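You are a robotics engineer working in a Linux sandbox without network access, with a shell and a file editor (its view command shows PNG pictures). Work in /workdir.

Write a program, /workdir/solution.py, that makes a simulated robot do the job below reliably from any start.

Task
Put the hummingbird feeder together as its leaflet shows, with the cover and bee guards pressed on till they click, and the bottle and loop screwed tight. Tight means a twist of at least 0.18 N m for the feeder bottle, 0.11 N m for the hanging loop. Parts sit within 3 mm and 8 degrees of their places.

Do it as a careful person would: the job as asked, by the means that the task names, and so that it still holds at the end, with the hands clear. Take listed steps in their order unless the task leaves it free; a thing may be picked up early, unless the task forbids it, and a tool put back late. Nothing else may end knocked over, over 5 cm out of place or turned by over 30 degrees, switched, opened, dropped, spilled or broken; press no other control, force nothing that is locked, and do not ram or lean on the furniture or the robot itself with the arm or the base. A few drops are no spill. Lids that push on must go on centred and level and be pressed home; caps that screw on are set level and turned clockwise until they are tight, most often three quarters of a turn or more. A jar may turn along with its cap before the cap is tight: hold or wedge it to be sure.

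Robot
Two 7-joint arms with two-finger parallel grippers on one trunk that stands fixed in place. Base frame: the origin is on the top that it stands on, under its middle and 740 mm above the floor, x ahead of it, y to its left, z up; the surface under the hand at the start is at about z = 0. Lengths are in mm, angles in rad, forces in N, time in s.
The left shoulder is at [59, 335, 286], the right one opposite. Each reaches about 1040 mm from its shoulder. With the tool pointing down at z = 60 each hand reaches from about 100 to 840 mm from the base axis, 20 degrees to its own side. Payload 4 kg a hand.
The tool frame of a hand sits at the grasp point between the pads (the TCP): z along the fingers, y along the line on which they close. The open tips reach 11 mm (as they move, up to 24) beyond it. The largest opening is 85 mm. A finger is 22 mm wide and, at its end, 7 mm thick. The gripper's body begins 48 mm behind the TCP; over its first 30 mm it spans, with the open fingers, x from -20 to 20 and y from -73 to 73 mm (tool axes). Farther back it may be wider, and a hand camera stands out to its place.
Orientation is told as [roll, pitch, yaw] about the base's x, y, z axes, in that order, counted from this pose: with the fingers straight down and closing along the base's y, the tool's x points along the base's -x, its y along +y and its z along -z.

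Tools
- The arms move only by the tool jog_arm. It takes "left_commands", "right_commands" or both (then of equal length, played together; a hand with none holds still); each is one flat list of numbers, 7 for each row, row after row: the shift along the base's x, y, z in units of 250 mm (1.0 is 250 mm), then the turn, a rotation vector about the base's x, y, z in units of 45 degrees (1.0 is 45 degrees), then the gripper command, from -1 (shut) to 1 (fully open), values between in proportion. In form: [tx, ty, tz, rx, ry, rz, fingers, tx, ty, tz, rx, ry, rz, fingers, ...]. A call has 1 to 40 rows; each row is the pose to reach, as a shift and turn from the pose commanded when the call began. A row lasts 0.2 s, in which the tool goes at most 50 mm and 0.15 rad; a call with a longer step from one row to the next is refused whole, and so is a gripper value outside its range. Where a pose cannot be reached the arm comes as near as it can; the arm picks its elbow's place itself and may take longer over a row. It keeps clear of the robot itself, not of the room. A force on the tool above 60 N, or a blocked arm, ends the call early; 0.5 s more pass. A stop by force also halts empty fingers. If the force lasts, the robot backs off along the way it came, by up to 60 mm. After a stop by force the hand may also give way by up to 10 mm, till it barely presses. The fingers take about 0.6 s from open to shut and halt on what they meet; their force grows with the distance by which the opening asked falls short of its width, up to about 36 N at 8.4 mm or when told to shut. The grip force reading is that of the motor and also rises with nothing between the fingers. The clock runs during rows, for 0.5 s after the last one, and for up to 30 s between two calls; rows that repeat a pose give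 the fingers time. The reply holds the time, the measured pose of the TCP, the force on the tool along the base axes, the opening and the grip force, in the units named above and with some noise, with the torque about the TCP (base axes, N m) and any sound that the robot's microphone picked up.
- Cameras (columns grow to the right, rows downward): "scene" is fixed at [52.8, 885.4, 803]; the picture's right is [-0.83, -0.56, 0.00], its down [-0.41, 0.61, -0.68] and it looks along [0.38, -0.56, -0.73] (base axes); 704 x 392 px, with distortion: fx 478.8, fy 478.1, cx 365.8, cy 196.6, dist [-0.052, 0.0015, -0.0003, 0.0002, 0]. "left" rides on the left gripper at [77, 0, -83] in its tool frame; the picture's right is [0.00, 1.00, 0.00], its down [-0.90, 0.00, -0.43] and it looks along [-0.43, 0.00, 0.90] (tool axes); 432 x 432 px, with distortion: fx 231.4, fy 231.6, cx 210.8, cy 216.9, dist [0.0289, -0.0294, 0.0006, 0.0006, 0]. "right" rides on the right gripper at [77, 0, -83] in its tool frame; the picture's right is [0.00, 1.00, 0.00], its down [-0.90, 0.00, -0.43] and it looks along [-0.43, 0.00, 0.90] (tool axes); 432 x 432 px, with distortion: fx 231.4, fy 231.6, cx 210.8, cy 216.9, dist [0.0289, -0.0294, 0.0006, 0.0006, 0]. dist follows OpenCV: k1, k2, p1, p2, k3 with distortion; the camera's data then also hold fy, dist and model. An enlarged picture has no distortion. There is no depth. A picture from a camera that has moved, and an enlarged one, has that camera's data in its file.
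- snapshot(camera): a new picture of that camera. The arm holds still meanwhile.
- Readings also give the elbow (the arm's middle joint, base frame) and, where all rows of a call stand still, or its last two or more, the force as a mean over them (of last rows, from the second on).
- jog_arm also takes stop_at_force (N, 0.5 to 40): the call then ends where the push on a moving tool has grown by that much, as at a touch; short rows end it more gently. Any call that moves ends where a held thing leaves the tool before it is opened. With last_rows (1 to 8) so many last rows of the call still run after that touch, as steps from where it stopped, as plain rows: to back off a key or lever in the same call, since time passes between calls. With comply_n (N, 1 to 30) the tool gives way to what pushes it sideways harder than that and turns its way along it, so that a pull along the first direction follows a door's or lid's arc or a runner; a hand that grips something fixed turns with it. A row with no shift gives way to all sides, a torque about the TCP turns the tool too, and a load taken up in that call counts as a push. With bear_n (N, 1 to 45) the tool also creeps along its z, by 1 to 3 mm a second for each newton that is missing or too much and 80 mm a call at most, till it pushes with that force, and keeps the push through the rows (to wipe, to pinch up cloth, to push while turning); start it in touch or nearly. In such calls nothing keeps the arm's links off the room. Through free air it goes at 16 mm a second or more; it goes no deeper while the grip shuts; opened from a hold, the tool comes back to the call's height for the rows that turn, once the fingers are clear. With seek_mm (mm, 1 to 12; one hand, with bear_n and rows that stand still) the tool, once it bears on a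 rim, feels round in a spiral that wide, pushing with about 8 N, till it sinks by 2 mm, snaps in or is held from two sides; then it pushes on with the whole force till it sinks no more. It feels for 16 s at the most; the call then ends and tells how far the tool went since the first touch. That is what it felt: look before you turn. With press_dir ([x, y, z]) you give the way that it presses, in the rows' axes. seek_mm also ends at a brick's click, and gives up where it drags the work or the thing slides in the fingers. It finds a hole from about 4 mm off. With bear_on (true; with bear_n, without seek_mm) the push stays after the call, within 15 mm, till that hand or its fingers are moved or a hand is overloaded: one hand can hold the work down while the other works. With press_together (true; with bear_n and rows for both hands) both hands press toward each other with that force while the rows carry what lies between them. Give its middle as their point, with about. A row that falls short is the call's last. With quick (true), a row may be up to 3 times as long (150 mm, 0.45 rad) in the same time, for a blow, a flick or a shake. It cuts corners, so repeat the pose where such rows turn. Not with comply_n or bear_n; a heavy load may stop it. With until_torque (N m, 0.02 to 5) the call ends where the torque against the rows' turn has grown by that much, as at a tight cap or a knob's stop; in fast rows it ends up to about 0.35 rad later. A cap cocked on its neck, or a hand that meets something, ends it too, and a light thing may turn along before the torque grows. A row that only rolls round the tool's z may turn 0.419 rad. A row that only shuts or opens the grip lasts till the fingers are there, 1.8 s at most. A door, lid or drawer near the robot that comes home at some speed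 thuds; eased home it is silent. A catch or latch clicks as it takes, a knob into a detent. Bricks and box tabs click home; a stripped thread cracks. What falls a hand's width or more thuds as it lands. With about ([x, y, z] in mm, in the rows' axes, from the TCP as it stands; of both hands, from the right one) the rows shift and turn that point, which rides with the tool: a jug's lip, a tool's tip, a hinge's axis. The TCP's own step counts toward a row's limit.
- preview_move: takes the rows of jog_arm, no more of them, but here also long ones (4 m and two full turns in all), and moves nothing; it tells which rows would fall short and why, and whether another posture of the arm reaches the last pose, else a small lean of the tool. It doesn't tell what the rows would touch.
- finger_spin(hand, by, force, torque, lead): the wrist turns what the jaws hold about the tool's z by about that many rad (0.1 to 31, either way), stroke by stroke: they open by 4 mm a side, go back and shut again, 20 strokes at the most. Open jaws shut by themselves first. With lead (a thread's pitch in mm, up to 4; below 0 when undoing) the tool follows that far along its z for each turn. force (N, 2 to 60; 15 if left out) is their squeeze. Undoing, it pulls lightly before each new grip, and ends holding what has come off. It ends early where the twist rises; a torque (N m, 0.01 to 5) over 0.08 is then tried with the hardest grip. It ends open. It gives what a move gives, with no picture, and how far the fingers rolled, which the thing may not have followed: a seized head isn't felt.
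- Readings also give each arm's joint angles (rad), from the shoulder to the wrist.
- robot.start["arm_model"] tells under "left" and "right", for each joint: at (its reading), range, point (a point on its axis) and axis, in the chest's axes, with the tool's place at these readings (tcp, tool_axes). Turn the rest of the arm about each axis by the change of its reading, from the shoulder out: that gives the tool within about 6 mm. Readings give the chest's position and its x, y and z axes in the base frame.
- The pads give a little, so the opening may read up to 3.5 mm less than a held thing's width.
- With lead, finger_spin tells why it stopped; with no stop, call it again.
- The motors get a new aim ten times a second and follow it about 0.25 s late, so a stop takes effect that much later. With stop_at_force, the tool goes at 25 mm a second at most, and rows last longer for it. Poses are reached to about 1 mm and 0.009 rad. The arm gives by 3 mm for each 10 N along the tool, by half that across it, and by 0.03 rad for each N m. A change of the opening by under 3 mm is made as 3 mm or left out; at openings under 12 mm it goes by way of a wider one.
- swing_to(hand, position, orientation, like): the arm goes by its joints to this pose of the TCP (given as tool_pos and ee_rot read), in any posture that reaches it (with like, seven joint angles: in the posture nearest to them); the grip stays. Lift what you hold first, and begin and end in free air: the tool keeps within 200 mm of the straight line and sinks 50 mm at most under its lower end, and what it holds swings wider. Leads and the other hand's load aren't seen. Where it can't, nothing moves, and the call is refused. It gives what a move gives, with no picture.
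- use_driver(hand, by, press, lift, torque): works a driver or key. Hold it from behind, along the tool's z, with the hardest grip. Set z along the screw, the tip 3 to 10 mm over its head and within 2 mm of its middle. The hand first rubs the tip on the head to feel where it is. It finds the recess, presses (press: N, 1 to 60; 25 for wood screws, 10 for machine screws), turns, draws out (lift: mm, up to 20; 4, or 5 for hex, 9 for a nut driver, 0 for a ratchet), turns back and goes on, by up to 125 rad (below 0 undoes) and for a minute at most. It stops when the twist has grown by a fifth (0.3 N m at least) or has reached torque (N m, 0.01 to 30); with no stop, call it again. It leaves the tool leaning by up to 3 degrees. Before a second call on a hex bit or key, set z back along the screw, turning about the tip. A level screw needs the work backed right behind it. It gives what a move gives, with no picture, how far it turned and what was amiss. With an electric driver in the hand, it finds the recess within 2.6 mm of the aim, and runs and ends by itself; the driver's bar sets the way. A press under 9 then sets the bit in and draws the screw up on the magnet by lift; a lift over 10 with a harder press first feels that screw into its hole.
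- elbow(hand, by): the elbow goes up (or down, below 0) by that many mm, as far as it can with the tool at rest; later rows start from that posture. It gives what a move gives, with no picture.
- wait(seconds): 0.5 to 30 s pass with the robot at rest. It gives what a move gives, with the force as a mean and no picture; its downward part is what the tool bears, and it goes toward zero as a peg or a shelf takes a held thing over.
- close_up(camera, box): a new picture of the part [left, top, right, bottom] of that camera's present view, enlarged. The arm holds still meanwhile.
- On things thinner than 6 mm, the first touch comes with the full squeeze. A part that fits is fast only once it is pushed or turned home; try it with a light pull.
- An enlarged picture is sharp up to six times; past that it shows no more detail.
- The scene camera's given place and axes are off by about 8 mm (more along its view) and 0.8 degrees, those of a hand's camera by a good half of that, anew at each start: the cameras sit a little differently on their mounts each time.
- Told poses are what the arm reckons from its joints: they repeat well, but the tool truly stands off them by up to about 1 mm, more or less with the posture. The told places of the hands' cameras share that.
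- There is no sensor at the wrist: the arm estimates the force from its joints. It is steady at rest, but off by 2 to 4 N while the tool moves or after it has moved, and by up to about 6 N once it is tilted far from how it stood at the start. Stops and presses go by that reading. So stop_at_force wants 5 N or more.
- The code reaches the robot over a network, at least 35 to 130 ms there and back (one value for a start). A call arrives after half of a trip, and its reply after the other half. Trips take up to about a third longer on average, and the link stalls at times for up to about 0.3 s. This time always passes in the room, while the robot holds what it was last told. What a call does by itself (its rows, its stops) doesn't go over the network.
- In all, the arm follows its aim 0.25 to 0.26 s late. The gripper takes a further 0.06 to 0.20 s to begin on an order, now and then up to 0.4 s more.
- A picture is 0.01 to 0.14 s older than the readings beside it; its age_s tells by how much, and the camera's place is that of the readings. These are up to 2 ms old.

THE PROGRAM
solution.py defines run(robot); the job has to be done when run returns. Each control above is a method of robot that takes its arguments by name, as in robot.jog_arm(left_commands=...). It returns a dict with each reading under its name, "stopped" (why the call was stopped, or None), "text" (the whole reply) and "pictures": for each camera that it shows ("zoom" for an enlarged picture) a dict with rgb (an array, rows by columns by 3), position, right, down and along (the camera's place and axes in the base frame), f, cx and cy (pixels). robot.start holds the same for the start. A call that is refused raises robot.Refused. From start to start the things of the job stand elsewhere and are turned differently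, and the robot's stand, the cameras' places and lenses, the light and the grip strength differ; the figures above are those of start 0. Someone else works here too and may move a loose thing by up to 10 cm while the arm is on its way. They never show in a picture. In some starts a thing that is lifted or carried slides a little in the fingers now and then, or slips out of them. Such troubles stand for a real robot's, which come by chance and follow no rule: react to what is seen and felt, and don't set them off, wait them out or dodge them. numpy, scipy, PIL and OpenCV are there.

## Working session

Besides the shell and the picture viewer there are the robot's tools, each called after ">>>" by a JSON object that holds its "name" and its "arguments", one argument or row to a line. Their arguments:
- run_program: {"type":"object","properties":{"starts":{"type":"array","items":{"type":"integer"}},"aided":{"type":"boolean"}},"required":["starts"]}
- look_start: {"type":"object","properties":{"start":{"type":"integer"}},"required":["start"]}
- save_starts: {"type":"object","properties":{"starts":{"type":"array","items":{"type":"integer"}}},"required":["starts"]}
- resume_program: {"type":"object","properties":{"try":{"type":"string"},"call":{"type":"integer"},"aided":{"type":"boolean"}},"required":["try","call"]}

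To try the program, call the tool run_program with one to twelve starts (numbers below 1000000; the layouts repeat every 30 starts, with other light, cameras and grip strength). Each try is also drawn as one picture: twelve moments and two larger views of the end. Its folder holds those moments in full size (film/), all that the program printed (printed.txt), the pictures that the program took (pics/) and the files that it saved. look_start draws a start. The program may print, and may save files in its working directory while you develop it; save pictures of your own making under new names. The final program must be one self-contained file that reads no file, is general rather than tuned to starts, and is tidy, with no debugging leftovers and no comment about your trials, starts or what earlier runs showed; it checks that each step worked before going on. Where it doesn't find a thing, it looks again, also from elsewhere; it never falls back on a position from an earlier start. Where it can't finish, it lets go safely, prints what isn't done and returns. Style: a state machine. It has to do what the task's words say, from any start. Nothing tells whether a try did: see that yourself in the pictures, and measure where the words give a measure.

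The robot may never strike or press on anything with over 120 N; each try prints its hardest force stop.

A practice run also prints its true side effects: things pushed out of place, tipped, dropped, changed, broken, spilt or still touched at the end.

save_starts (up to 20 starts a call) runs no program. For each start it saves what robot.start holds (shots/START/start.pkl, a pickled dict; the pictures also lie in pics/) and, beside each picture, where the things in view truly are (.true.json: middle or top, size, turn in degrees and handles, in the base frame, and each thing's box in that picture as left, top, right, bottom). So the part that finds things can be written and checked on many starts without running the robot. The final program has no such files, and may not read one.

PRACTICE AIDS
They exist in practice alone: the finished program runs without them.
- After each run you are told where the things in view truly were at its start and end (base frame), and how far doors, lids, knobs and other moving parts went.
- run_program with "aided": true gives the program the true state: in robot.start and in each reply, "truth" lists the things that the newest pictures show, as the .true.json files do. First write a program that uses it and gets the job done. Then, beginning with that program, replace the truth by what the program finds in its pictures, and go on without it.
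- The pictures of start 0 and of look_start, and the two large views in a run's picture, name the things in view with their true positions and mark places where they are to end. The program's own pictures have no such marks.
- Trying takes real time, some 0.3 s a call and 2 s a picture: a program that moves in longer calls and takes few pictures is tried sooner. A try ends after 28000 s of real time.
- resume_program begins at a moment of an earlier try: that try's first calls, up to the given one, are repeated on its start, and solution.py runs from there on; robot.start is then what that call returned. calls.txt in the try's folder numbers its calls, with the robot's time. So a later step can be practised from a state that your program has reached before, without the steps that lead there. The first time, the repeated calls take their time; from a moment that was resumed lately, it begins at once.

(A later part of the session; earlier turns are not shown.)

>>> {"name": "run_program", "arguments": {
  "starts": [1,2,3,4,6,7],
  "aided": true
}}

```text
start 1: the program ran to its end; ended at 844 s after 568 calls; force stops 0; side effects: none; picture: runs/029_start1/film.png
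truly, at the start (base frame, mm): feeder basin middle [278.0, 245.0, 12.0], turned -95.0 degrees; perch ring middle [208.0, 34.0, 12.0], turned -136.0 degrees; feeder flower middle [456.0, 348.0, 5.0], turned -178.0 degrees; feeder flower middle [436.0, 237.0, 5.0], turned -91.0 degrees; feeder flower middle [605.0, 40.0, 5.0], turned 87.0 degrees; feeder flower middle [393.0, 190.0, 5.0], turned 87.0 degrees; ant moat middle [382.0, 381.0, 11.0], turned -59.0 degrees; feeder cover middle [211.0, 422.0, 17.0], turned -88.0 degrees; bee guard middle [377.0, 65.0, 7.0], turned 34.0 degrees; bee guard middle [460.0, -9.0, 7.0], turned 129.0 degrees; bee guard middle [546.0, 28.0, 7.0], turned -18.0 degrees; bee guard middle [426.0, 94.0, 7.0], turned 123.0 degrees; feeder bottle middle [422.0, 515.0, 28.0], turned -35.0 degrees; hanging loop middle [461.0, 418.0, 10.0], turned 24.0 degrees; feeder leaflet middle [634.0, 360.0, 133.0], turned -90.0 degrees; sealing ring middle [385.0, -120.0, 5.0], turned -90.0 degrees
truly, at the end (base frame, mm): feeder basin middle [367.0, 169.0, 12.0], turned 70.0 degrees; perch ring middle [366.0, 169.0, 26.0], turned 118.0 degrees; feeder flower middle [347.0, 204.0, 33.0], turned -118.0 degrees; feeder flower middle [331.0, 150.0, 33.0], turned 72.0 degrees; feeder flower middle [387.0, 133.0, 33.0], turned 32.0 degrees; feeder flower middle [403.0, 188.0, 33.0], turned -86.0 degrees; ant moat middle [367.0, 169.0, 160.0], turned -168.0 degrees; feeder cover middle [367.0, 169.0, 34.0], turned 28.0 degrees; bee guard middle [386.0, 133.0, 42.0], turned -137.0 degrees; bee guard middle [403.0, 188.0, 42.0], turned -123.0 degrees; bee guard middle [331.0, 150.0, 42.0], turned 166.0 degrees; bee guard middle [348.0, 205.0, 42.0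], turned -78.0 degrees; feeder bottle middle [367.0, 169.0, 110.0], turned 95.0 degrees; hanging loop middle [367.0, 169.0, 192.0], turned 13.0 degrees; feeder leaflet middle [634.0, 360.0, 133.0], turned -90.0 degrees; sealing ring middle [385.0, -120.0, 5.0], turned -90.0 degrees
[424 597s] the bottle is tight at 0.36 N m
[556 825s] the hanging loop is tight at 0.25 N m
[568 844s] the feeder is put together

start 2: the program ran to its end; ended at 548 s after 414 calls; force stops 0; side effects: none; picture: runs/029_start2/film.png
truly, at the start (base frame, mm): feeder basin middle [284.0, 186.0, 12.0], turned -97.0 degrees; perch ring middle [194.0, -33.0, 12.0], turned -90.0 degrees; feeder flower middle [358.0, 337.0, 5.0], turned 18.0 degrees; feeder flower middle [476.0, -23.0, 5.0], turned 132.0 degrees; feeder flower middle [184.0, 225.0, 5.0], turned 88.0 degrees; feeder flower middle [442.0, -116.0, 5.0], turned 60.0 degrees; ant moat middle [394.0, 202.0, 11.0], turned 162.0 degrees; feeder cover middle [215.0, 354.0, 17.0], turned -153.0 degrees; bee guard middle [338.0, -107.0, 7.0], turned -94.0 degrees; bee guard middle [464.0, 321.0, 7.0], turned 158.0 degrees; bee guard middle [538.0, -24.0, 7.0], turned 177.0 degrees; bee guard middle [445.0, -222.0, 7.0], turned 35.0 degrees; feeder bottle middle [398.0, 416.0, 28.0], turned 3.0 degrees; hanging loop middle [383.0, 39.0, 10.0], turned -147.0 degrees; feeder leaflet middle [634.0, 260.0, 133.0], turned -90.0 degrees; salad oil bottle middle [770.0, -170.0, 259.0], turned 170.0 degrees
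truly, at the end (base frame, mm): feeder basin middle [390.0, 165.0, 12.0], turned -97.0 degrees; perch ring middle [389.0, 165.0, 26.0], turned -11.0 degrees; feeder flower middle [380.0, 126.0, 33.0], turned -6.0 degrees; feeder flower middle [399.0, 205.0, 33.0], turned 132.0 degrees; feeder flower middle [429.0, 155.0, 33.0], turned 111.0 degrees; feeder flower middle [350.0, 176.0, 33.0], turned 90.0 degrees; ant moat middle [340.0, -34.0, 11.0], turned 131.0 degrees; feeder cover middle [390.0, 165.0, 34.0], turned 166.0 degrees; bee guard middle [400.0, 205.0, 42.0], turned 27.0 degrees; bee guard middle [350.0, 175.0, 42.0], turned 129.0 degrees; bee guard middle [429.0, 155.0, 42.0], turned 179.0 degrees; bee guard middle [379.0, 125.0, 42.0], turned 96.0 degrees; feeder bottle middle [398.0, 416.0, 28.0], turned 3.0 degrees; hanging loop middle [383.0, 39.0, 10.0], turned -147.0 degrees; feeder leaflet middle [634.0, 260.0, 133.0], turned -90.0 degrees; topping cup middle [360.0, -595.0, 17.0], turned -90.0 degrees
[131 192s] mount: the cover has slipped out of the fingers
[413 544s] fetch: the left hand finds no clear pose within reach
[413 544s] fetch: the left hand finds no clear pose within reach
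[413 544s] fetch: the left hand finds no clear pose within reach
[413 544s] fetch: the left hand finds no clear pose within reach
[413 544s] fetch: the left hand finds no clear pose within reach
[413 544s] fetch: the left hand finds no clear pose within reach
[413 544s] fetch: the left hand finds no clear pose within reach
[413 544s] fetch: the left hand finds no clear pose within reach
[413 544s] fetch: the left hand finds no clear pose within reach
[413 544s] fetch: the left hand finds no clear pose within reach
[413 544s] fetch: the left hand finds no clear pose within reach
[413 544s] fetch: the left hand finds no clear pose within reach
[413 544s] fetch: the left hand finds no clear pose within reach
[413 544s] fetch: the left hand finds no clear pose within reach
[413 544s] fetch: the left hand finds no clear pose within reach
[413 544s] fetch: the left hand finds no clear pose within reach
[413 544s] fetch: the left hand finds no clear pose within reach
[413 544s] fetch: the left hand finds no clear pose within reach
[413 544s] fetch: the left hand finds no clear pose within reach
[413 544s] fetch: the left hand finds no clear pose within reach
[413 544s] fetch: the left hand finds no clear pose within reach
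[413 544s] fetch: the left hand finds no clear pose within reach
[413 544s] fetch: the left hand finds no clear pose within reach
[414 548s] not done: bottle, ant moat, hanging loop

start 3: the program ran to its end; ended at 918 s after 617 calls; force stops 0; side effects: none; picture: runs/029_start3/film.png
truly, at the start (base frame, mm): feeder basin middle [239.0, 306.0, 12.0], turned 95.0 degrees; perch ring middle [239.0, 146.0, 12.0], turned -90.0 degrees; feeder flower middle [362.0, 276.0, 5.0], turned 102.0 degrees; feeder flower middle [382.0, 341.0, 5.0], turned 155.0 degrees; feeder flower middle [359.0, 18.0, 5.0], turned -29.0 degrees; feeder flower middle [479.0, -33.0, 5.0], turned -90.0 degrees; ant moat middle [366.0, 175.0, 11.0], turned 127.0 degrees; feeder cover middle [162.0, 475.0, 17.0], turned 120.0 degrees; bee guard middle [301.0, 409.0, 7.0], turned 35.0 degrees; bee guard middle [410.0, 5.0, 7.0], turned 158.0 degrees; bee guard middle [447.0, 227.0, 7.0], turned -72.0 degrees; bee guard middle [417.0, 107.0, 7.0], turned 5.0 degrees; feeder bottle middle [376.0, 462.0, 28.0], turned -90.0 degrees; hanging loop middle [164.0, 11.0, 10.0], turned 117.0 degrees; feeder leaflet middle [585.0, 408.0, 133.0], turned -91.0 degrees; sealing ring middle [335.0, -70.0, 5.0], turned -90.0 degrees
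truly, at the end (base frame, mm): feeder basin middle [528.0, 56.0, 12.0], turned -121.0 degrees; perch ring middle [528.0, 55.0, 26.0], turned 172.0 degrees; feeder flower middle [530.0, 97.0, 33.0], turned -127.0 degrees; feeder flower middle [525.0, 15.0, 33.0], turned -16.0 degrees; feeder flower middle [486.0, 60.0, 33.0], turned -140.0 degrees; feeder flower middle [568.0, 52.0, 33.0], turned -166.0 degrees; ant moat middle [528.0, 56.0, 160.0], turned -31.0 degrees; feeder cover middle [528.0, 56.0, 34.0], turned -95.0 degrees; bee guard middle [524.0, 15.0, 42.0], turned 96.0 degrees; bee guard middle [569.0, 53.0, 42.0], turned 84.0 degrees; bee guard middle [531.0, 97.0, 42.0], turned 54.0 degrees; bee guard middle [487.0, 60.0, 42.0], turned -143.0 degrees; feeder bottle middle [528.0, 56.0, 110.0], turned 152.0 degrees; hanging loop middle [528.0, 56.0, 192.0], turned 174.0 degrees; salad oil bottle middle [720.0, -20.0, 259.0], turned 170.0 degrees; lettuce leaf middle [770.0, 85.0, 172.0], turned 5.0 degrees
truly, parts that move: spinner crank turns from 0 (shut) to 360 (open) degrees: 0 at the start, 0 to 0 on the way, 0 at the end
[387 557s] the bottle is tight at 0.39 N m
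[553 824s] tighten: the hanging loop is not tight yet
[606 902s] the hanging loop is tight at 0.24 N m
[617 918s] the feeder is put together

start 4: the program ran to its end; ended at 916 s after 628 calls; force stops 0; side effects: none; picture: runs/029_start4/film.png
truly, at the start (base frame, mm): feeder basin middle [317.0, 371.0, 12.0], turned -143.0 degrees; perch ring middle [214.0, 157.0, 12.0], turned 163.0 degrees; feeder flower middle [445.0, 462.0, 5.0], turned -158.0 degrees; feeder flower middle [365.0, 480.0, 5.0], turned 88.0 degrees; feeder flower middle [147.0, 429.0, 5.0], turned 174.0 degrees; feeder flower middle [426.0, 108.0, 5.0], turned 93.0 degrees; ant moat middle [462.0, 299.0, 11.0], turned -78.0 degrees; feeder cover middle [172.0, 567.0, 17.0], turned 32.0 degrees; bee guard middle [197.0, 353.0, 7.0], turned 86.0 degrees; bee guard middle [495.0, 204.0, 7.0], turned 149.0 degrees; bee guard middle [386.0, 185.0, 7.0], turned 37.0 degrees; bee guard middle [470.0, 142.0, 7.0], turned 63.0 degrees; feeder bottle middle [425.0, 597.0, 28.0], turned -175.0 degrees; hanging loop middle [342.0, 155.0, 10.0], turned -178.0 degrees; feeder leaflet middle [627.0, 447.0, 133.0], turned -93.0 degrees; sealing ring middle [385.0, -20.0, 5.0], turned -90.0 degrees
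truly, at the end (base frame, mm): feeder basin middle [381.0, 378.0, 12.0], turned 177.0 degrees; perch ring middle [381.0, 378.0, 26.0], turned -149.0 degrees; feeder flower middle [346.0, 356.0, 33.0], turned 159.0 degrees; feeder flower middle [416.0, 400.0, 33.0], turned 30.0 degrees; feeder flower middle [403.0, 344.0, 33.0], turned 66.0 degrees; feeder flower middle [359.0, 413.0, 33.0], turned 81.0 degrees; ant moat middle [381.0, 378.0, 160.0], turned -78.0 degrees; feeder cover middle [381.0, 378.0, 34.0], turned -57.0 degrees; bee guard middle [359.0, 412.0, 42.0], turned 32.0 degrees; bee guard middle [347.0, 356.0, 42.0], turned 92.0 degrees; bee guard middle [403.0, 343.0, 42.0], turned 8.0 degrees; bee guard middle [416.0, 400.0, 42.0], turned 51.0 degrees; feeder bottle middle [381.0, 378.0, 110.0], turned 84.0 degrees; hanging loop middle [381.0, 378.0, 192.0], turned -59.0 degrees; feeder leaflet middle [627.0, 447.0, 133.0], turned -93.0 degrees
truly, parts that move: spinner crank turns from 0 (shut) to 360 (open) degrees: 0 at the start, 0 to 0 on the way, 0 at the end
[155 230s] mount: the cover does not go into its place
[479 663s] the bottle is tight at 0.36 N m
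[617 898s] the hanging loop is tight at 0.26 N m
[628 916s] the feeder is put together

start 6: the program ran to its end; ended at 424 s after 292 calls; force stops 0; side effects: none; picture: runs/029_start6/film.png
truly, at the start (base frame, mm): feeder basin middle [319.0, 373.0, 12.0], turned -75.0 degrees; perch ring middle [205.0, 182.0, 12.0], turned 172.0 degrees; feeder flower middle [213.0, 349.0, 5.0], turned 130.0 degrees; feeder flower middle [433.0, 85.0, 5.0], turned -34.0 degrees; feeder flower middle [470.0, 182.0, 5.0], turned -127.0 degrees; feeder flower middle [634.0, 196.0, 5.0], turned 179.0 degrees; ant moat middle [440.0, 265.0, 11.0], turned -123.0 degrees; feeder cover middle [143.0, 476.0, 17.0], turned 98.0 degrees; bee guard middle [315.0, 548.0, 7.0], turned -19.0 degrees; bee guard middle [442.0, 330.0, 7.0], turned -10.0 degrees; bee guard middle [385.0, 61.0, 7.0], turned 52.0 degrees; bee guard middle [417.0, 137.0, 7.0], turned 17.0 degrees; feeder bottle middle [425.0, 582.0, 28.0], turned -79.0 degrees; hanging loop middle [455.0, 448.0, 10.0], turned 102.0 degrees; feeder leaflet middle [631.0, 456.0, 133.0], turned -91.0 degrees; sealing ring middle [385.0, -20.0, 5.0], turned -90.0 degrees
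truly, at the end (base frame, mm): feeder basin middle [534.0, 103.0, 12.0], turned -122.0 degrees; perch ring middle [533.0, 104.0, 26.0], turned -165.0 degrees; feeder flower middle [524.0, 143.0, 33.0], turned 19.0 degrees; feeder flower middle [574.0, 113.0, 33.0], turned -20.0 degrees; feeder flower middle [543.0, 63.0, 33.0], turned -144.0 degrees; feeder flower middle [660.0, 212.0, 5.0], turned -162.0 degrees; ant moat middle [440.0, 265.0, 11.0], turned -123.0 degrees; feeder cover middle [534.0, 103.0, 34.0], turned 15.0 degrees; bee guard middle [315.0, 548.0, 7.0], turned -19.0 degrees; bee guard middle [442.0, 330.0, 7.0], turned -10.0 degrees; bee guard middle [385.0, 61.0, 7.0], turned 52.0 degrees; bee guard middle [417.0, 137.0, 7.0], turned 17.0 degrees; feeder bottle middle [425.0, 582.0, 28.0], turned -79.0 degrees; hanging loop middle [455.0, 448.0, 10.0], turned 102.0 degrees; lid middle [770.0, 30.0, 354.0], turned 170.0 degrees; salad oil bottle middle [770.0, 30.0, 259.0], turned 170.0 degrees
truly, parts that move: spinner crank turns from 0 (shut) to 360 (open) degrees: 0 at the start, 0 to 0 on the way, 0 at the end
[198 275s] fetch: the fingers did not get a good hold of the flower
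[208 289s] fetch: the flower has slipped out of the fingers
[251 334s] fetch: the left hand finds no clear pose within reach
[291 411s] fetch: the left hand finds no clear pose within reach
[291 411s] fetch: the left hand finds no clear pose within reach
[291 411s] fetch: the left hand finds no clear pose within reach
[291 411s] fetch: the left hand finds no clear pose within reach
[291 411s] fetch: the left hand finds no clear pose within reach
[291 411s] fetch: the left hand finds no clear pose within reach
[291 411s] fetch: the left hand finds no clear pose within reach
[291 411s] fetch: the left hand finds no clear pose within reach
[291 411s] fetch: the left hand finds no clear pose within reach
[291 411s] fetch: the left hand finds no clear pose within reach
[291 411s] fetch: the left hand finds no clear pose within reach
[291 411s] fetch: the left hand finds no clear pose within reach
[291 411s] fetch: the left hand finds no clear pose within reach
[291 411s] fetch: the left hand finds no clear pose within reach
[291 411s] fetch: the left hand finds no clear pose within reach
[291 411s] fetch: the left hand finds no clear pose within reach
[291 411s] fetch: the left hand finds no clear pose within reach
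[291 411s] fetch: the left hand finds no clear pose within reach
[291 411s] fetch: the left hand finds no clear pose within reach
[291 411s] fetch: the left hand finds no clear pose within reach
[291 411s] fetch: the left hand finds no clear pose within reach
[292 424s] not done: flower, bee guard, bottle, ant moat, hanging loop

start 7: the program ran to its end; ended at 578 s after 421 calls; force stops 0; side effects: none; picture: runs/029_start7/film.png
truly, at the start (base frame, mm): feeder basin middle [335.0, 245.0, 12.0], turned -59.0 degrees; perch ring middle [208.0, 26.0, 12.0], turned -31.0 degrees; feeder flower middle [483.0, 110.0, 5.0], turned 58.0 degrees; feeder flower middle [369.0, 410.0, 5.0], turned -95.0 degrees; feeder flower middle [527.0, -73.0, 5.0], turned -176.0 degrees; feeder flower middle [474.0, 42.0, 5.0], turned -36.0 degrees; ant moat middle [466.0, 374.0, 11.0], turned 75.0 degrees; feeder cover middle [193.0, 453.0, 17.0], turned 49.0 degrees; bee guard middle [185.0, 169.0, 7.0], turned -94.0 degrees; bee guard middle [498.0, 443.0, 7.0], turned 20.0 degrees; bee guard middle [539.0, 103.0, 7.0], turned -147.0 degrees; bee guard middle [539.0, 6.0, 7.0], turned -71.0 degrees; feeder bottle middle [398.0, 518.0, 28.0], turned -41.0 degrees; hanging loop middle [487.0, 266.0, 10.0], turned 105.0 degrees; feeder leaflet middle [634.0, 360.0, 133.0], turned -90.0 degrees; sealing ring middle [385.0, -120.0, 5.0], turned -90.0 degrees
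truly, at the end (base frame, mm): feeder basin middle [393.0, 159.0, 12.0], turned -74.0 degrees; perch ring middle [394.0, 159.0, 26.0], turned -16.0 degrees; feeder flower middle [432.0, 148.0, 33.0], turned 88.0 degrees; feeder flower middle [404.0, 197.0, 33.0], turned -48.0 degrees; feeder flower middle [381.0, 119.0, 33.0], turned -161.0 degrees; feeder flower middle [354.0, 169.0, 33.0], turned -25.0 degrees; ant moat middle [466.0, 374.0, 11.0], turned 75.0 degrees; feeder cover middle [393.0, 159.0, 34.0], turned -16.0 degrees; bee guard middle [404.0, 198.0, 42.0], turned -67.0 degrees; bee guard middle [353.0, 170.0, 42.0], turned -150.0 degrees; bee guard middle [381.0, 119.0, 42.0], turned -163.0 degrees; bee guard middle [432.0, 147.0, 42.0], turned 25.0 degrees; feeder bottle middle [314.0, 567.0, 28.0], turned 69.0 degrees; hanging loop middle [487.0, 266.0, 10.0], turned 105.0 degrees
[341 441s] fetch: the bottle is not where it was
[382 512s] fetch: the bottle is not where it was
[420 554s] fetch: the left hand finds no clear pose within reach
[420 554s] fetch: the left hand finds no clear pose within reach
[420 554s] fetch: the left hand finds no clear pose within reach
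[420 554s] fetch: the left hand finds no clear pose within reach
[420 554s] fetch: the left hand finds no clear pose within reach
[420 554s] fetch: the left hand finds no clear pose within reach
[420 554s] fetch: the left hand finds no clear pose within reach
[420 554s] fetch: the left hand finds no clear pose within reach
[420 554s] fetch: the left hand finds no clear pose within reach
[420 554s] fetch: the left hand finds no clear pose within reach
[420 554s] fetch: the left hand finds no clear pose within reach
[420 554s] fetch: the left hand finds no clear pose within reach
[420 554s] fetch: the left hand finds no clear pose within reach
[420 554s] fetch: the left hand finds no clear pose within reach
[420 554s] fetch: the left hand finds no clear pose within reach
[420 554s] fetch: the left hand finds no clear pose within reach
[420 554s] fetch: the left hand finds no clear pose within reach
[420 554s] fetch: the left hand finds no clear pose within reach
[420 554s] fetch: the left hand finds no clear pose within reach
[420 554s] fetch: the left hand finds no clear pose within reach
[420 554s] fetch: the left hand finds no clear pose within reach
[420 554s] fetch: the left hand finds no clear pose within reach
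[421 578s] not done: bottle, ant moat, hanging loop
```

```bash
cd /workdir && ls && ls runs | tail -20 && wc -l src/* && cat src/a_head.py src/b_arm.py
```

```text
__pycache__
dev
pics
runs
shots
solution.py
src
start0
015_start0
016_start0
017_start0
018_start0
019_start0
020_start0
021_start0
022_start0
023_start0
024_start0
025_start0
026_start0
027_start0
028_start0
029_start1
029_start2
029_start3
029_start4
029_start6
029_start7
  111 src/a_head.py
  207 src/b_arm.py
  101 src/c_view.py
  165 src/d_parts.py
  164 src/e_overview.py
  176 src/f_fit.py
  124 src/g_bench.py
  214 src/h_hand.py
  139 src/i_eye.py
  406 src/j_job.py
 1807 total
"""Puts the hummingbird feeder together in the order of its leaflet.

The left hand does the work, guided by its own camera. The right hand holds the feeder
against turning while the bottle and the loop are tightened, and measures their twist.
Lengths are in mm, angles in rad, forces in N.
"""
import heapq
import itertools
import math
from collections import Counter
from dataclasses import dataclass
from enum import Enum, auto

import cv2
import numpy as np
from scipy import ndimage, optimize
from scipy.spatial.transform import Rotation

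PI, TAU = math.pi, math.tau
UP = np.array([0.0, 0.0, 1.0])


class Trouble(Exception):
    """A step did not work as planned; it may be tried again."""


class Lost(Trouble):
    """A part is not where it was last seen."""


# --------------------------------------------------------------------------- geometry

def wrap(angle, period=TAU):
    return (angle + period / 2) % period - period / 2


def norm(v):
    return float(np.linalg.norm(v))


def heading(angle):
    return np.array([math.cos(angle), math.sin(angle), 0.0])


def turn_z(a):
    c, s = math.cos(a), math.sin(a)
    return np.array([[c, -s, 0], [s, c, 0], [0, 0, 1.0]])


def turn_y(a):
    c, s = math.cos(a), math.sin(a)
    return np.array([[c, 0, s], [0, 1.0, 0], [-s, 0, c]])


def rotation(vector):
    return Rotation.from_rotvec(vector).as_matrix()


def rotation_vector(matrix):
    return Rotation.from_matrix(matrix).as_rotvec()


def circle(radius, z, count=72):
    a = np.arange(count) * TAU / count
    return np.c_[radius * np.cos(a), radius * np.sin(a), np.full(count, float(z))]


@dataclass
class Frame:
    """A place and three axes (the columns of R)."""
    p: np.ndarray
    R: np.ndarray

    def __matmul__(self, other):
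        return Frame(self.p + self.R @ other.p, self.R @ other.R)

    def inverse(self):
        return Frame(-self.R.T @ self.p, self.R.T)

    def apply(self, points):
        return self.p + np.asarray(points, float) @ self.R.T

    def moved(self, shift):
        return Frame(self.p + shift, self.R)

    def back(self, distance):
        return self.moved(-distance * self.R[:, 2])

    @property
    def yaw(self):
        return math.atan2(-self.R[0, 1], self.R[1, 1])

    @property
    def lean(self):
        """For a tool: how far it is tipped about its closing line; above 0 its camera goes up."""
        z = turn_z(-self.yaw) @ self.R[:, 2]
        return math.atan2(-z[0], -z[2])


ORIGIN = Frame(np.zeros(3), np.eye(3))
FINGERS_DOWN = np.diag([-1.0, 1.0, -1.0])


def tool_pose(p, yaw, lean=0.0):
    return Frame(np.array(p, float), turn_z(yaw) @ turn_y(lean) @ FINGERS_DOWN)


def upright(p, yaw=0.0):
    return Frame(np.array(p, float), turn_z(yaw))


# --------------------------------------------------------------------------- the arm

UPPER_ARM, FOREARM, WRIST_TO_TCP = 421.0, 314.0, 310.0
FULL_OPENING = 85.0
ROW_SHIFT, ROW_TURN, MAX_ROWS = 45.0, 0.14, 40
CAMERA_MOUNT = Frame(np.array([76.9, 0.0, -82.7]),
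                     np.array([[0.0, -0.9028, -0.4300], [1.0, 0.0, 0.0], [0.0, -0.4300, 0.9028]]))


def tip_reach(gap):
    """How far the fingertips stand beyond the TCP at this opening."""
    return math.sqrt(57.14 ** 2 - (gap / 2 - 4.9) ** 2) - 32.65


def hand_balls(gap):
    """Balls (x, y, z, radius) in the tool frame that cover the hand."""
    tip, half = tip_reach(gap), gap / 2
    balls = [(0, 0, -70, 23), (-46, 0, -92, 20), (82, 0, -94, 21), (55, 0, -110, 12),
             (55, -28, -140, 22), (55, 28, -140, 22)]
    balls += [(0, 0, -z, 43 if z < 220 else 52) for z in range(112, 330, 35)]
    for side in (-1, 1):
        balls += [(x, side * (half + 4), tip - 4, 4) for x in (-7, 0, 7)]
        balls += [(x, side * (half + 5), tip - z, 6) for x in (-5.5, 5.5) for z in (12, 22, 31)]
        balls += [(0, side * (half + 15), tip - 46, 17), (0, side * (0.6 * half + 32), tip / 2 - 58, 19),
                  (0, side * (0.2 * half + 46), -76, 19), (0, side * (0.5 * half + 10), tip / 2 - 52, 18)]
    return np.array(balls, float)


def hand_pieces(gap):
    """Convex pieces in the tool frame that cover what the hand's camera sees of the hand."""
    tip, half = tip_reach(gap), gap / 2

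    def block(*levels):
        return np.array([(x, y, z) for wide, inner, outer, z in levels for x in (-wide, wide) for y in (inner, outer)])

    finger = [block((12, half - 0.5, half + 8.5, tip + 1), (12, half - 0.5, half + 11, tip - 38)),
              block((15, half - 1, half + 20, tip - 34), (21, 0.3 * half - 3, 0.4 * half + 58, -62))]
    return [piece * [1, side, 1] for piece in finger for side in (-1, 1)] + [block((22, -45, 45, -47), (40, -45, 45, -75))]


def line(start, goal, step=ROW_SHIFT, turn_step=ROW_TURN):
    """Poses on the straight way from start (left out) to goal."""
    shift, turn = goal.p - start.p, rotation_vector(goal.R @ start.R.T)
    n = max(1, math.ceil(max(norm(shift) / step, norm(turn) / turn_step)))
    return [Frame(start.p + shift * k / n, rotation(turn * k / n) @ start.R) for k in range(1, n + 1)]


def told_camera(picture):
    return Frame(np.array(picture["position"], float), np.c_[picture["right"], picture["down"], picture["along"]])


class Link:
    """The robot, its latest readings and the number of clicks heard so far."""

    def __init__(self, robot):
        self.robot, self.reply, self.clicks = robot, robot.start, 0

    def act(self, control, **arguments):
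        self.reply = getattr(self.robot, control)(**arguments)
        self.clicks += any(text.startswith("heard") and ("snap" in text or "click" in text)
                           for text in self.reply["text"].splitlines())


class Arm:
    """One arm: readings, rows of motion and what it can reach."""

    def __init__(self, link, side):
        start = link.robot.start
        self.link, self.side, self.asked = link, side, FULL_OPENING
        joints = start["arm_model"][side]["point"]
        self.shoulder = np.array([*joints[0][:2], joints[1][2]]) + start["chest position"]
        self.offsets, self.offset = [], np.zeros(3)
        self.aim = self.pose

    def read(self, name):
        return self.link.reply[f"{self.side}_{name}"]

    @property
    def pose(self):
        turn = Rotation.from_euler("xyz", self.read("ee_rot")).as_matrix()
        return Frame(self.offset + self.read("tool_pos"), turn @ FINGERS_DOWN)

    @property
    def gap(self):
        return self.read("finger_gap")

    def picture(self, box=None):
        """A picture from this hand's camera. Its told place also shows the offset of the pose readings."""
        robot = self.link.robot
        picture = (robot.close_up(camera=self.side, box=box)["pictures"]["zoom"] if box
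                   else robot.snapshot(camera=self.side)["pictures"][self.side])
        self.offsets.append((told_camera(picture) @ CAMERA_MOUNT.inverse()).p - self.read("tool_pos"))
        change = np.median(self.offsets, 0) - self.offset
        self.offset, self.aim = self.offset + change, self.aim.moved(change)
        return picture

    def rows(self, path):
        grip = min(1.0, max(-1.0, 2 * self.asked / FULL_OPENING - 1))
        flat, last = [], np.zeros(3)
        for pose in path:
            turn = rotation_vector(pose.R @ self.aim.R.T)
            last = turn * (1 - TAU / norm(turn)) if norm(turn - last) > PI else turn
            flat += [*((pose.p - self.aim.p) / 250), *(last / (PI / 4)), grip]
        return {f"{self.side}_commands": [float(v) for v in flat]}

    def reckon(self, goal):
        """Rows count from the commanded pose. Small misses are mostly scatter; large ones show where it lies."""
        pose = self.pose
        shift, turn = pose.p - goal.p, rotation_vector(pose.R @ goal.R.T)
        self.aim = Frame(goal.p + shift * np.where(np.abs(shift) > 0.9, 1.0, 0.25),
                         rotation(turn * np.where(np.abs(turn) > 0.009, 1.0, 0.25)) @ goal.R)
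        return norm(shift)

    def follow(self, path, **options):
        """Runs the poses as rows; tells why the robot stopped early, or None."""
        for first in range(0, len(path), MAX_ROWS):
            part = path[first:first + MAX_ROWS]
            self.link.act("jog_arm", **self.rows(part), **options)
            miss = self.reckon(part[-1])
            if self.link.reply["stopped"] or miss > 25:
                return self.link.reply["stopped"] or "fell short"
        return None

    def go(self, goal):
        return self.follow(line(self.aim, goal) + [goal])

    def feel(self, goal, force=7.0, step=3.0):
        """Goes slowly toward the goal; tells whether it was stopped on the way."""
        return self.follow(line(self.aim, goal, step), stop_at_force=force) is not None

    def rise(self, by):
        return self.go(self.aim.moved(UP * by))

    def fingers(self, gap):
        self.asked = gap
        self.follow([self.aim] * 3)
        return self.gap

    def reaches(self, path):
        """Asks the robot whether it can follow the path."""
        stride = math.ceil(len(path) / MAX_ROWS)
        return "short" not in self.link.robot.preview_move(**self.rows(path[::-1][::stride][::-1]))["text"]

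    def raise_elbow(self):
        """Turns the elbow back up when it has drifted to a side."""
        wrist = self.pose.back(WRIST_TO_TCP).p - self.shoulder
        side = np.cross(UP, wrist)
        if abs((self.read("elbow") - self.shoulder) @ side) > 130 * norm(side):
            self.link.act("elbow", hand=self.side, by=300)
            self.reckon(self.aim)

    def polar(self, pose):
        """Distance and bearing from the shoulder, height, yaw against that bearing, lean."""
        x, y, _ = pose.p - self.shoulder
        bearing = math.atan2(y, x)
        return np.array([math.hypot(x, y), bearing, pose.p[2], (pose.yaw - bearing) % TAU - TAU, pose.lean])

    def polar_now(self):
        """The present polar pose, its yaw on the side of the wrist's dead zone that the wrist is on."""
        now, roll = self.polar(self.aim), self.read("joint angles")[6] * np.sign(self.shoulder[1])
        if roll < -1.0 and now[3] < -1.5 * PI:
            now[3] += TAU
        if roll > 1.0 and now[3] > -0.5 * PI:
            now[3] -= TAU
        return now

    def from_polar(self, polar):
        distance, bearing, z, twist, lean = polar
        x, y, _ = self.shoulder + distance * heading(bearing)
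        return tool_pose([x, y, z], bearing + twist, lean)

    def arc(self, corners, step=ROW_SHIFT):
        """A path round the shoulder through polar poses, with a halt at each."""
        path = []
        for a, b in zip(corners, corners[1:]):
            d = np.abs(b - a)
            length = math.hypot(d[0], d[1] * max(a[0], b[0]), d[2])
            turn = math.hypot(b[1] + b[3] - a[1] - a[3], d[4])
            if length > 0.5 or turn > 0.005:
                n = math.ceil(max(length / step, turn / ROW_TURN))
                path += [self.from_polar(a + (b - a) * k / n) for k in [*range(1, n + 1), n]]
        return path or [self.from_polar(corners[-1])]

    def strain(self, pose):
        """0 for an easy pose, more toward the joints' ends, infinite out of reach."""
        wrist = pose.back(WRIST_TO_TCP).p - self.shoulder
        span = norm(wrist)
        if not 252 < span < 722:
            return math.inf
        bearing = math.atan2(wrist[1], wrist[0])
        rise = math.asin(wrist[2] / span) + math.acos(
            (UPPER_ARM ** 2 + span ** 2 - FOREARM ** 2) / (2 * UPPER_ARM * span))
        forearm = (wrist - UPPER_ARM * (math.cos(rise) * heading(bearing) + math.sin(rise) * UP)) / FOREARM
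        bend = math.acos(min(1.0, forearm @ pose.R[:, 2]))
        side = heading(bearing + PI / 2)
        hinge = np.cross(forearm, pose.R[:, 2]) + 0.1 * side
        hinge /= norm(hinge)
        swing = math.acos(np.clip(hinge @ side, -1, 1))
        roll = math.acos(np.clip(-hinge @ pose.R[:, 1], -1, 1))
        twist = abs(self.polar(pose)[3] + PI)
        if bend > 1.95:
            return math.inf
        over = [(285 - span) / 40, (span - 680) / 40, (bend - 1.6) / 0.3, (swing - 1.3) / 0.8,
                (roll - 2.4) / 0.5, (twist - 2.4) / 0.6]
        return sum(max(0.0, v) ** 2 for v in over)
```

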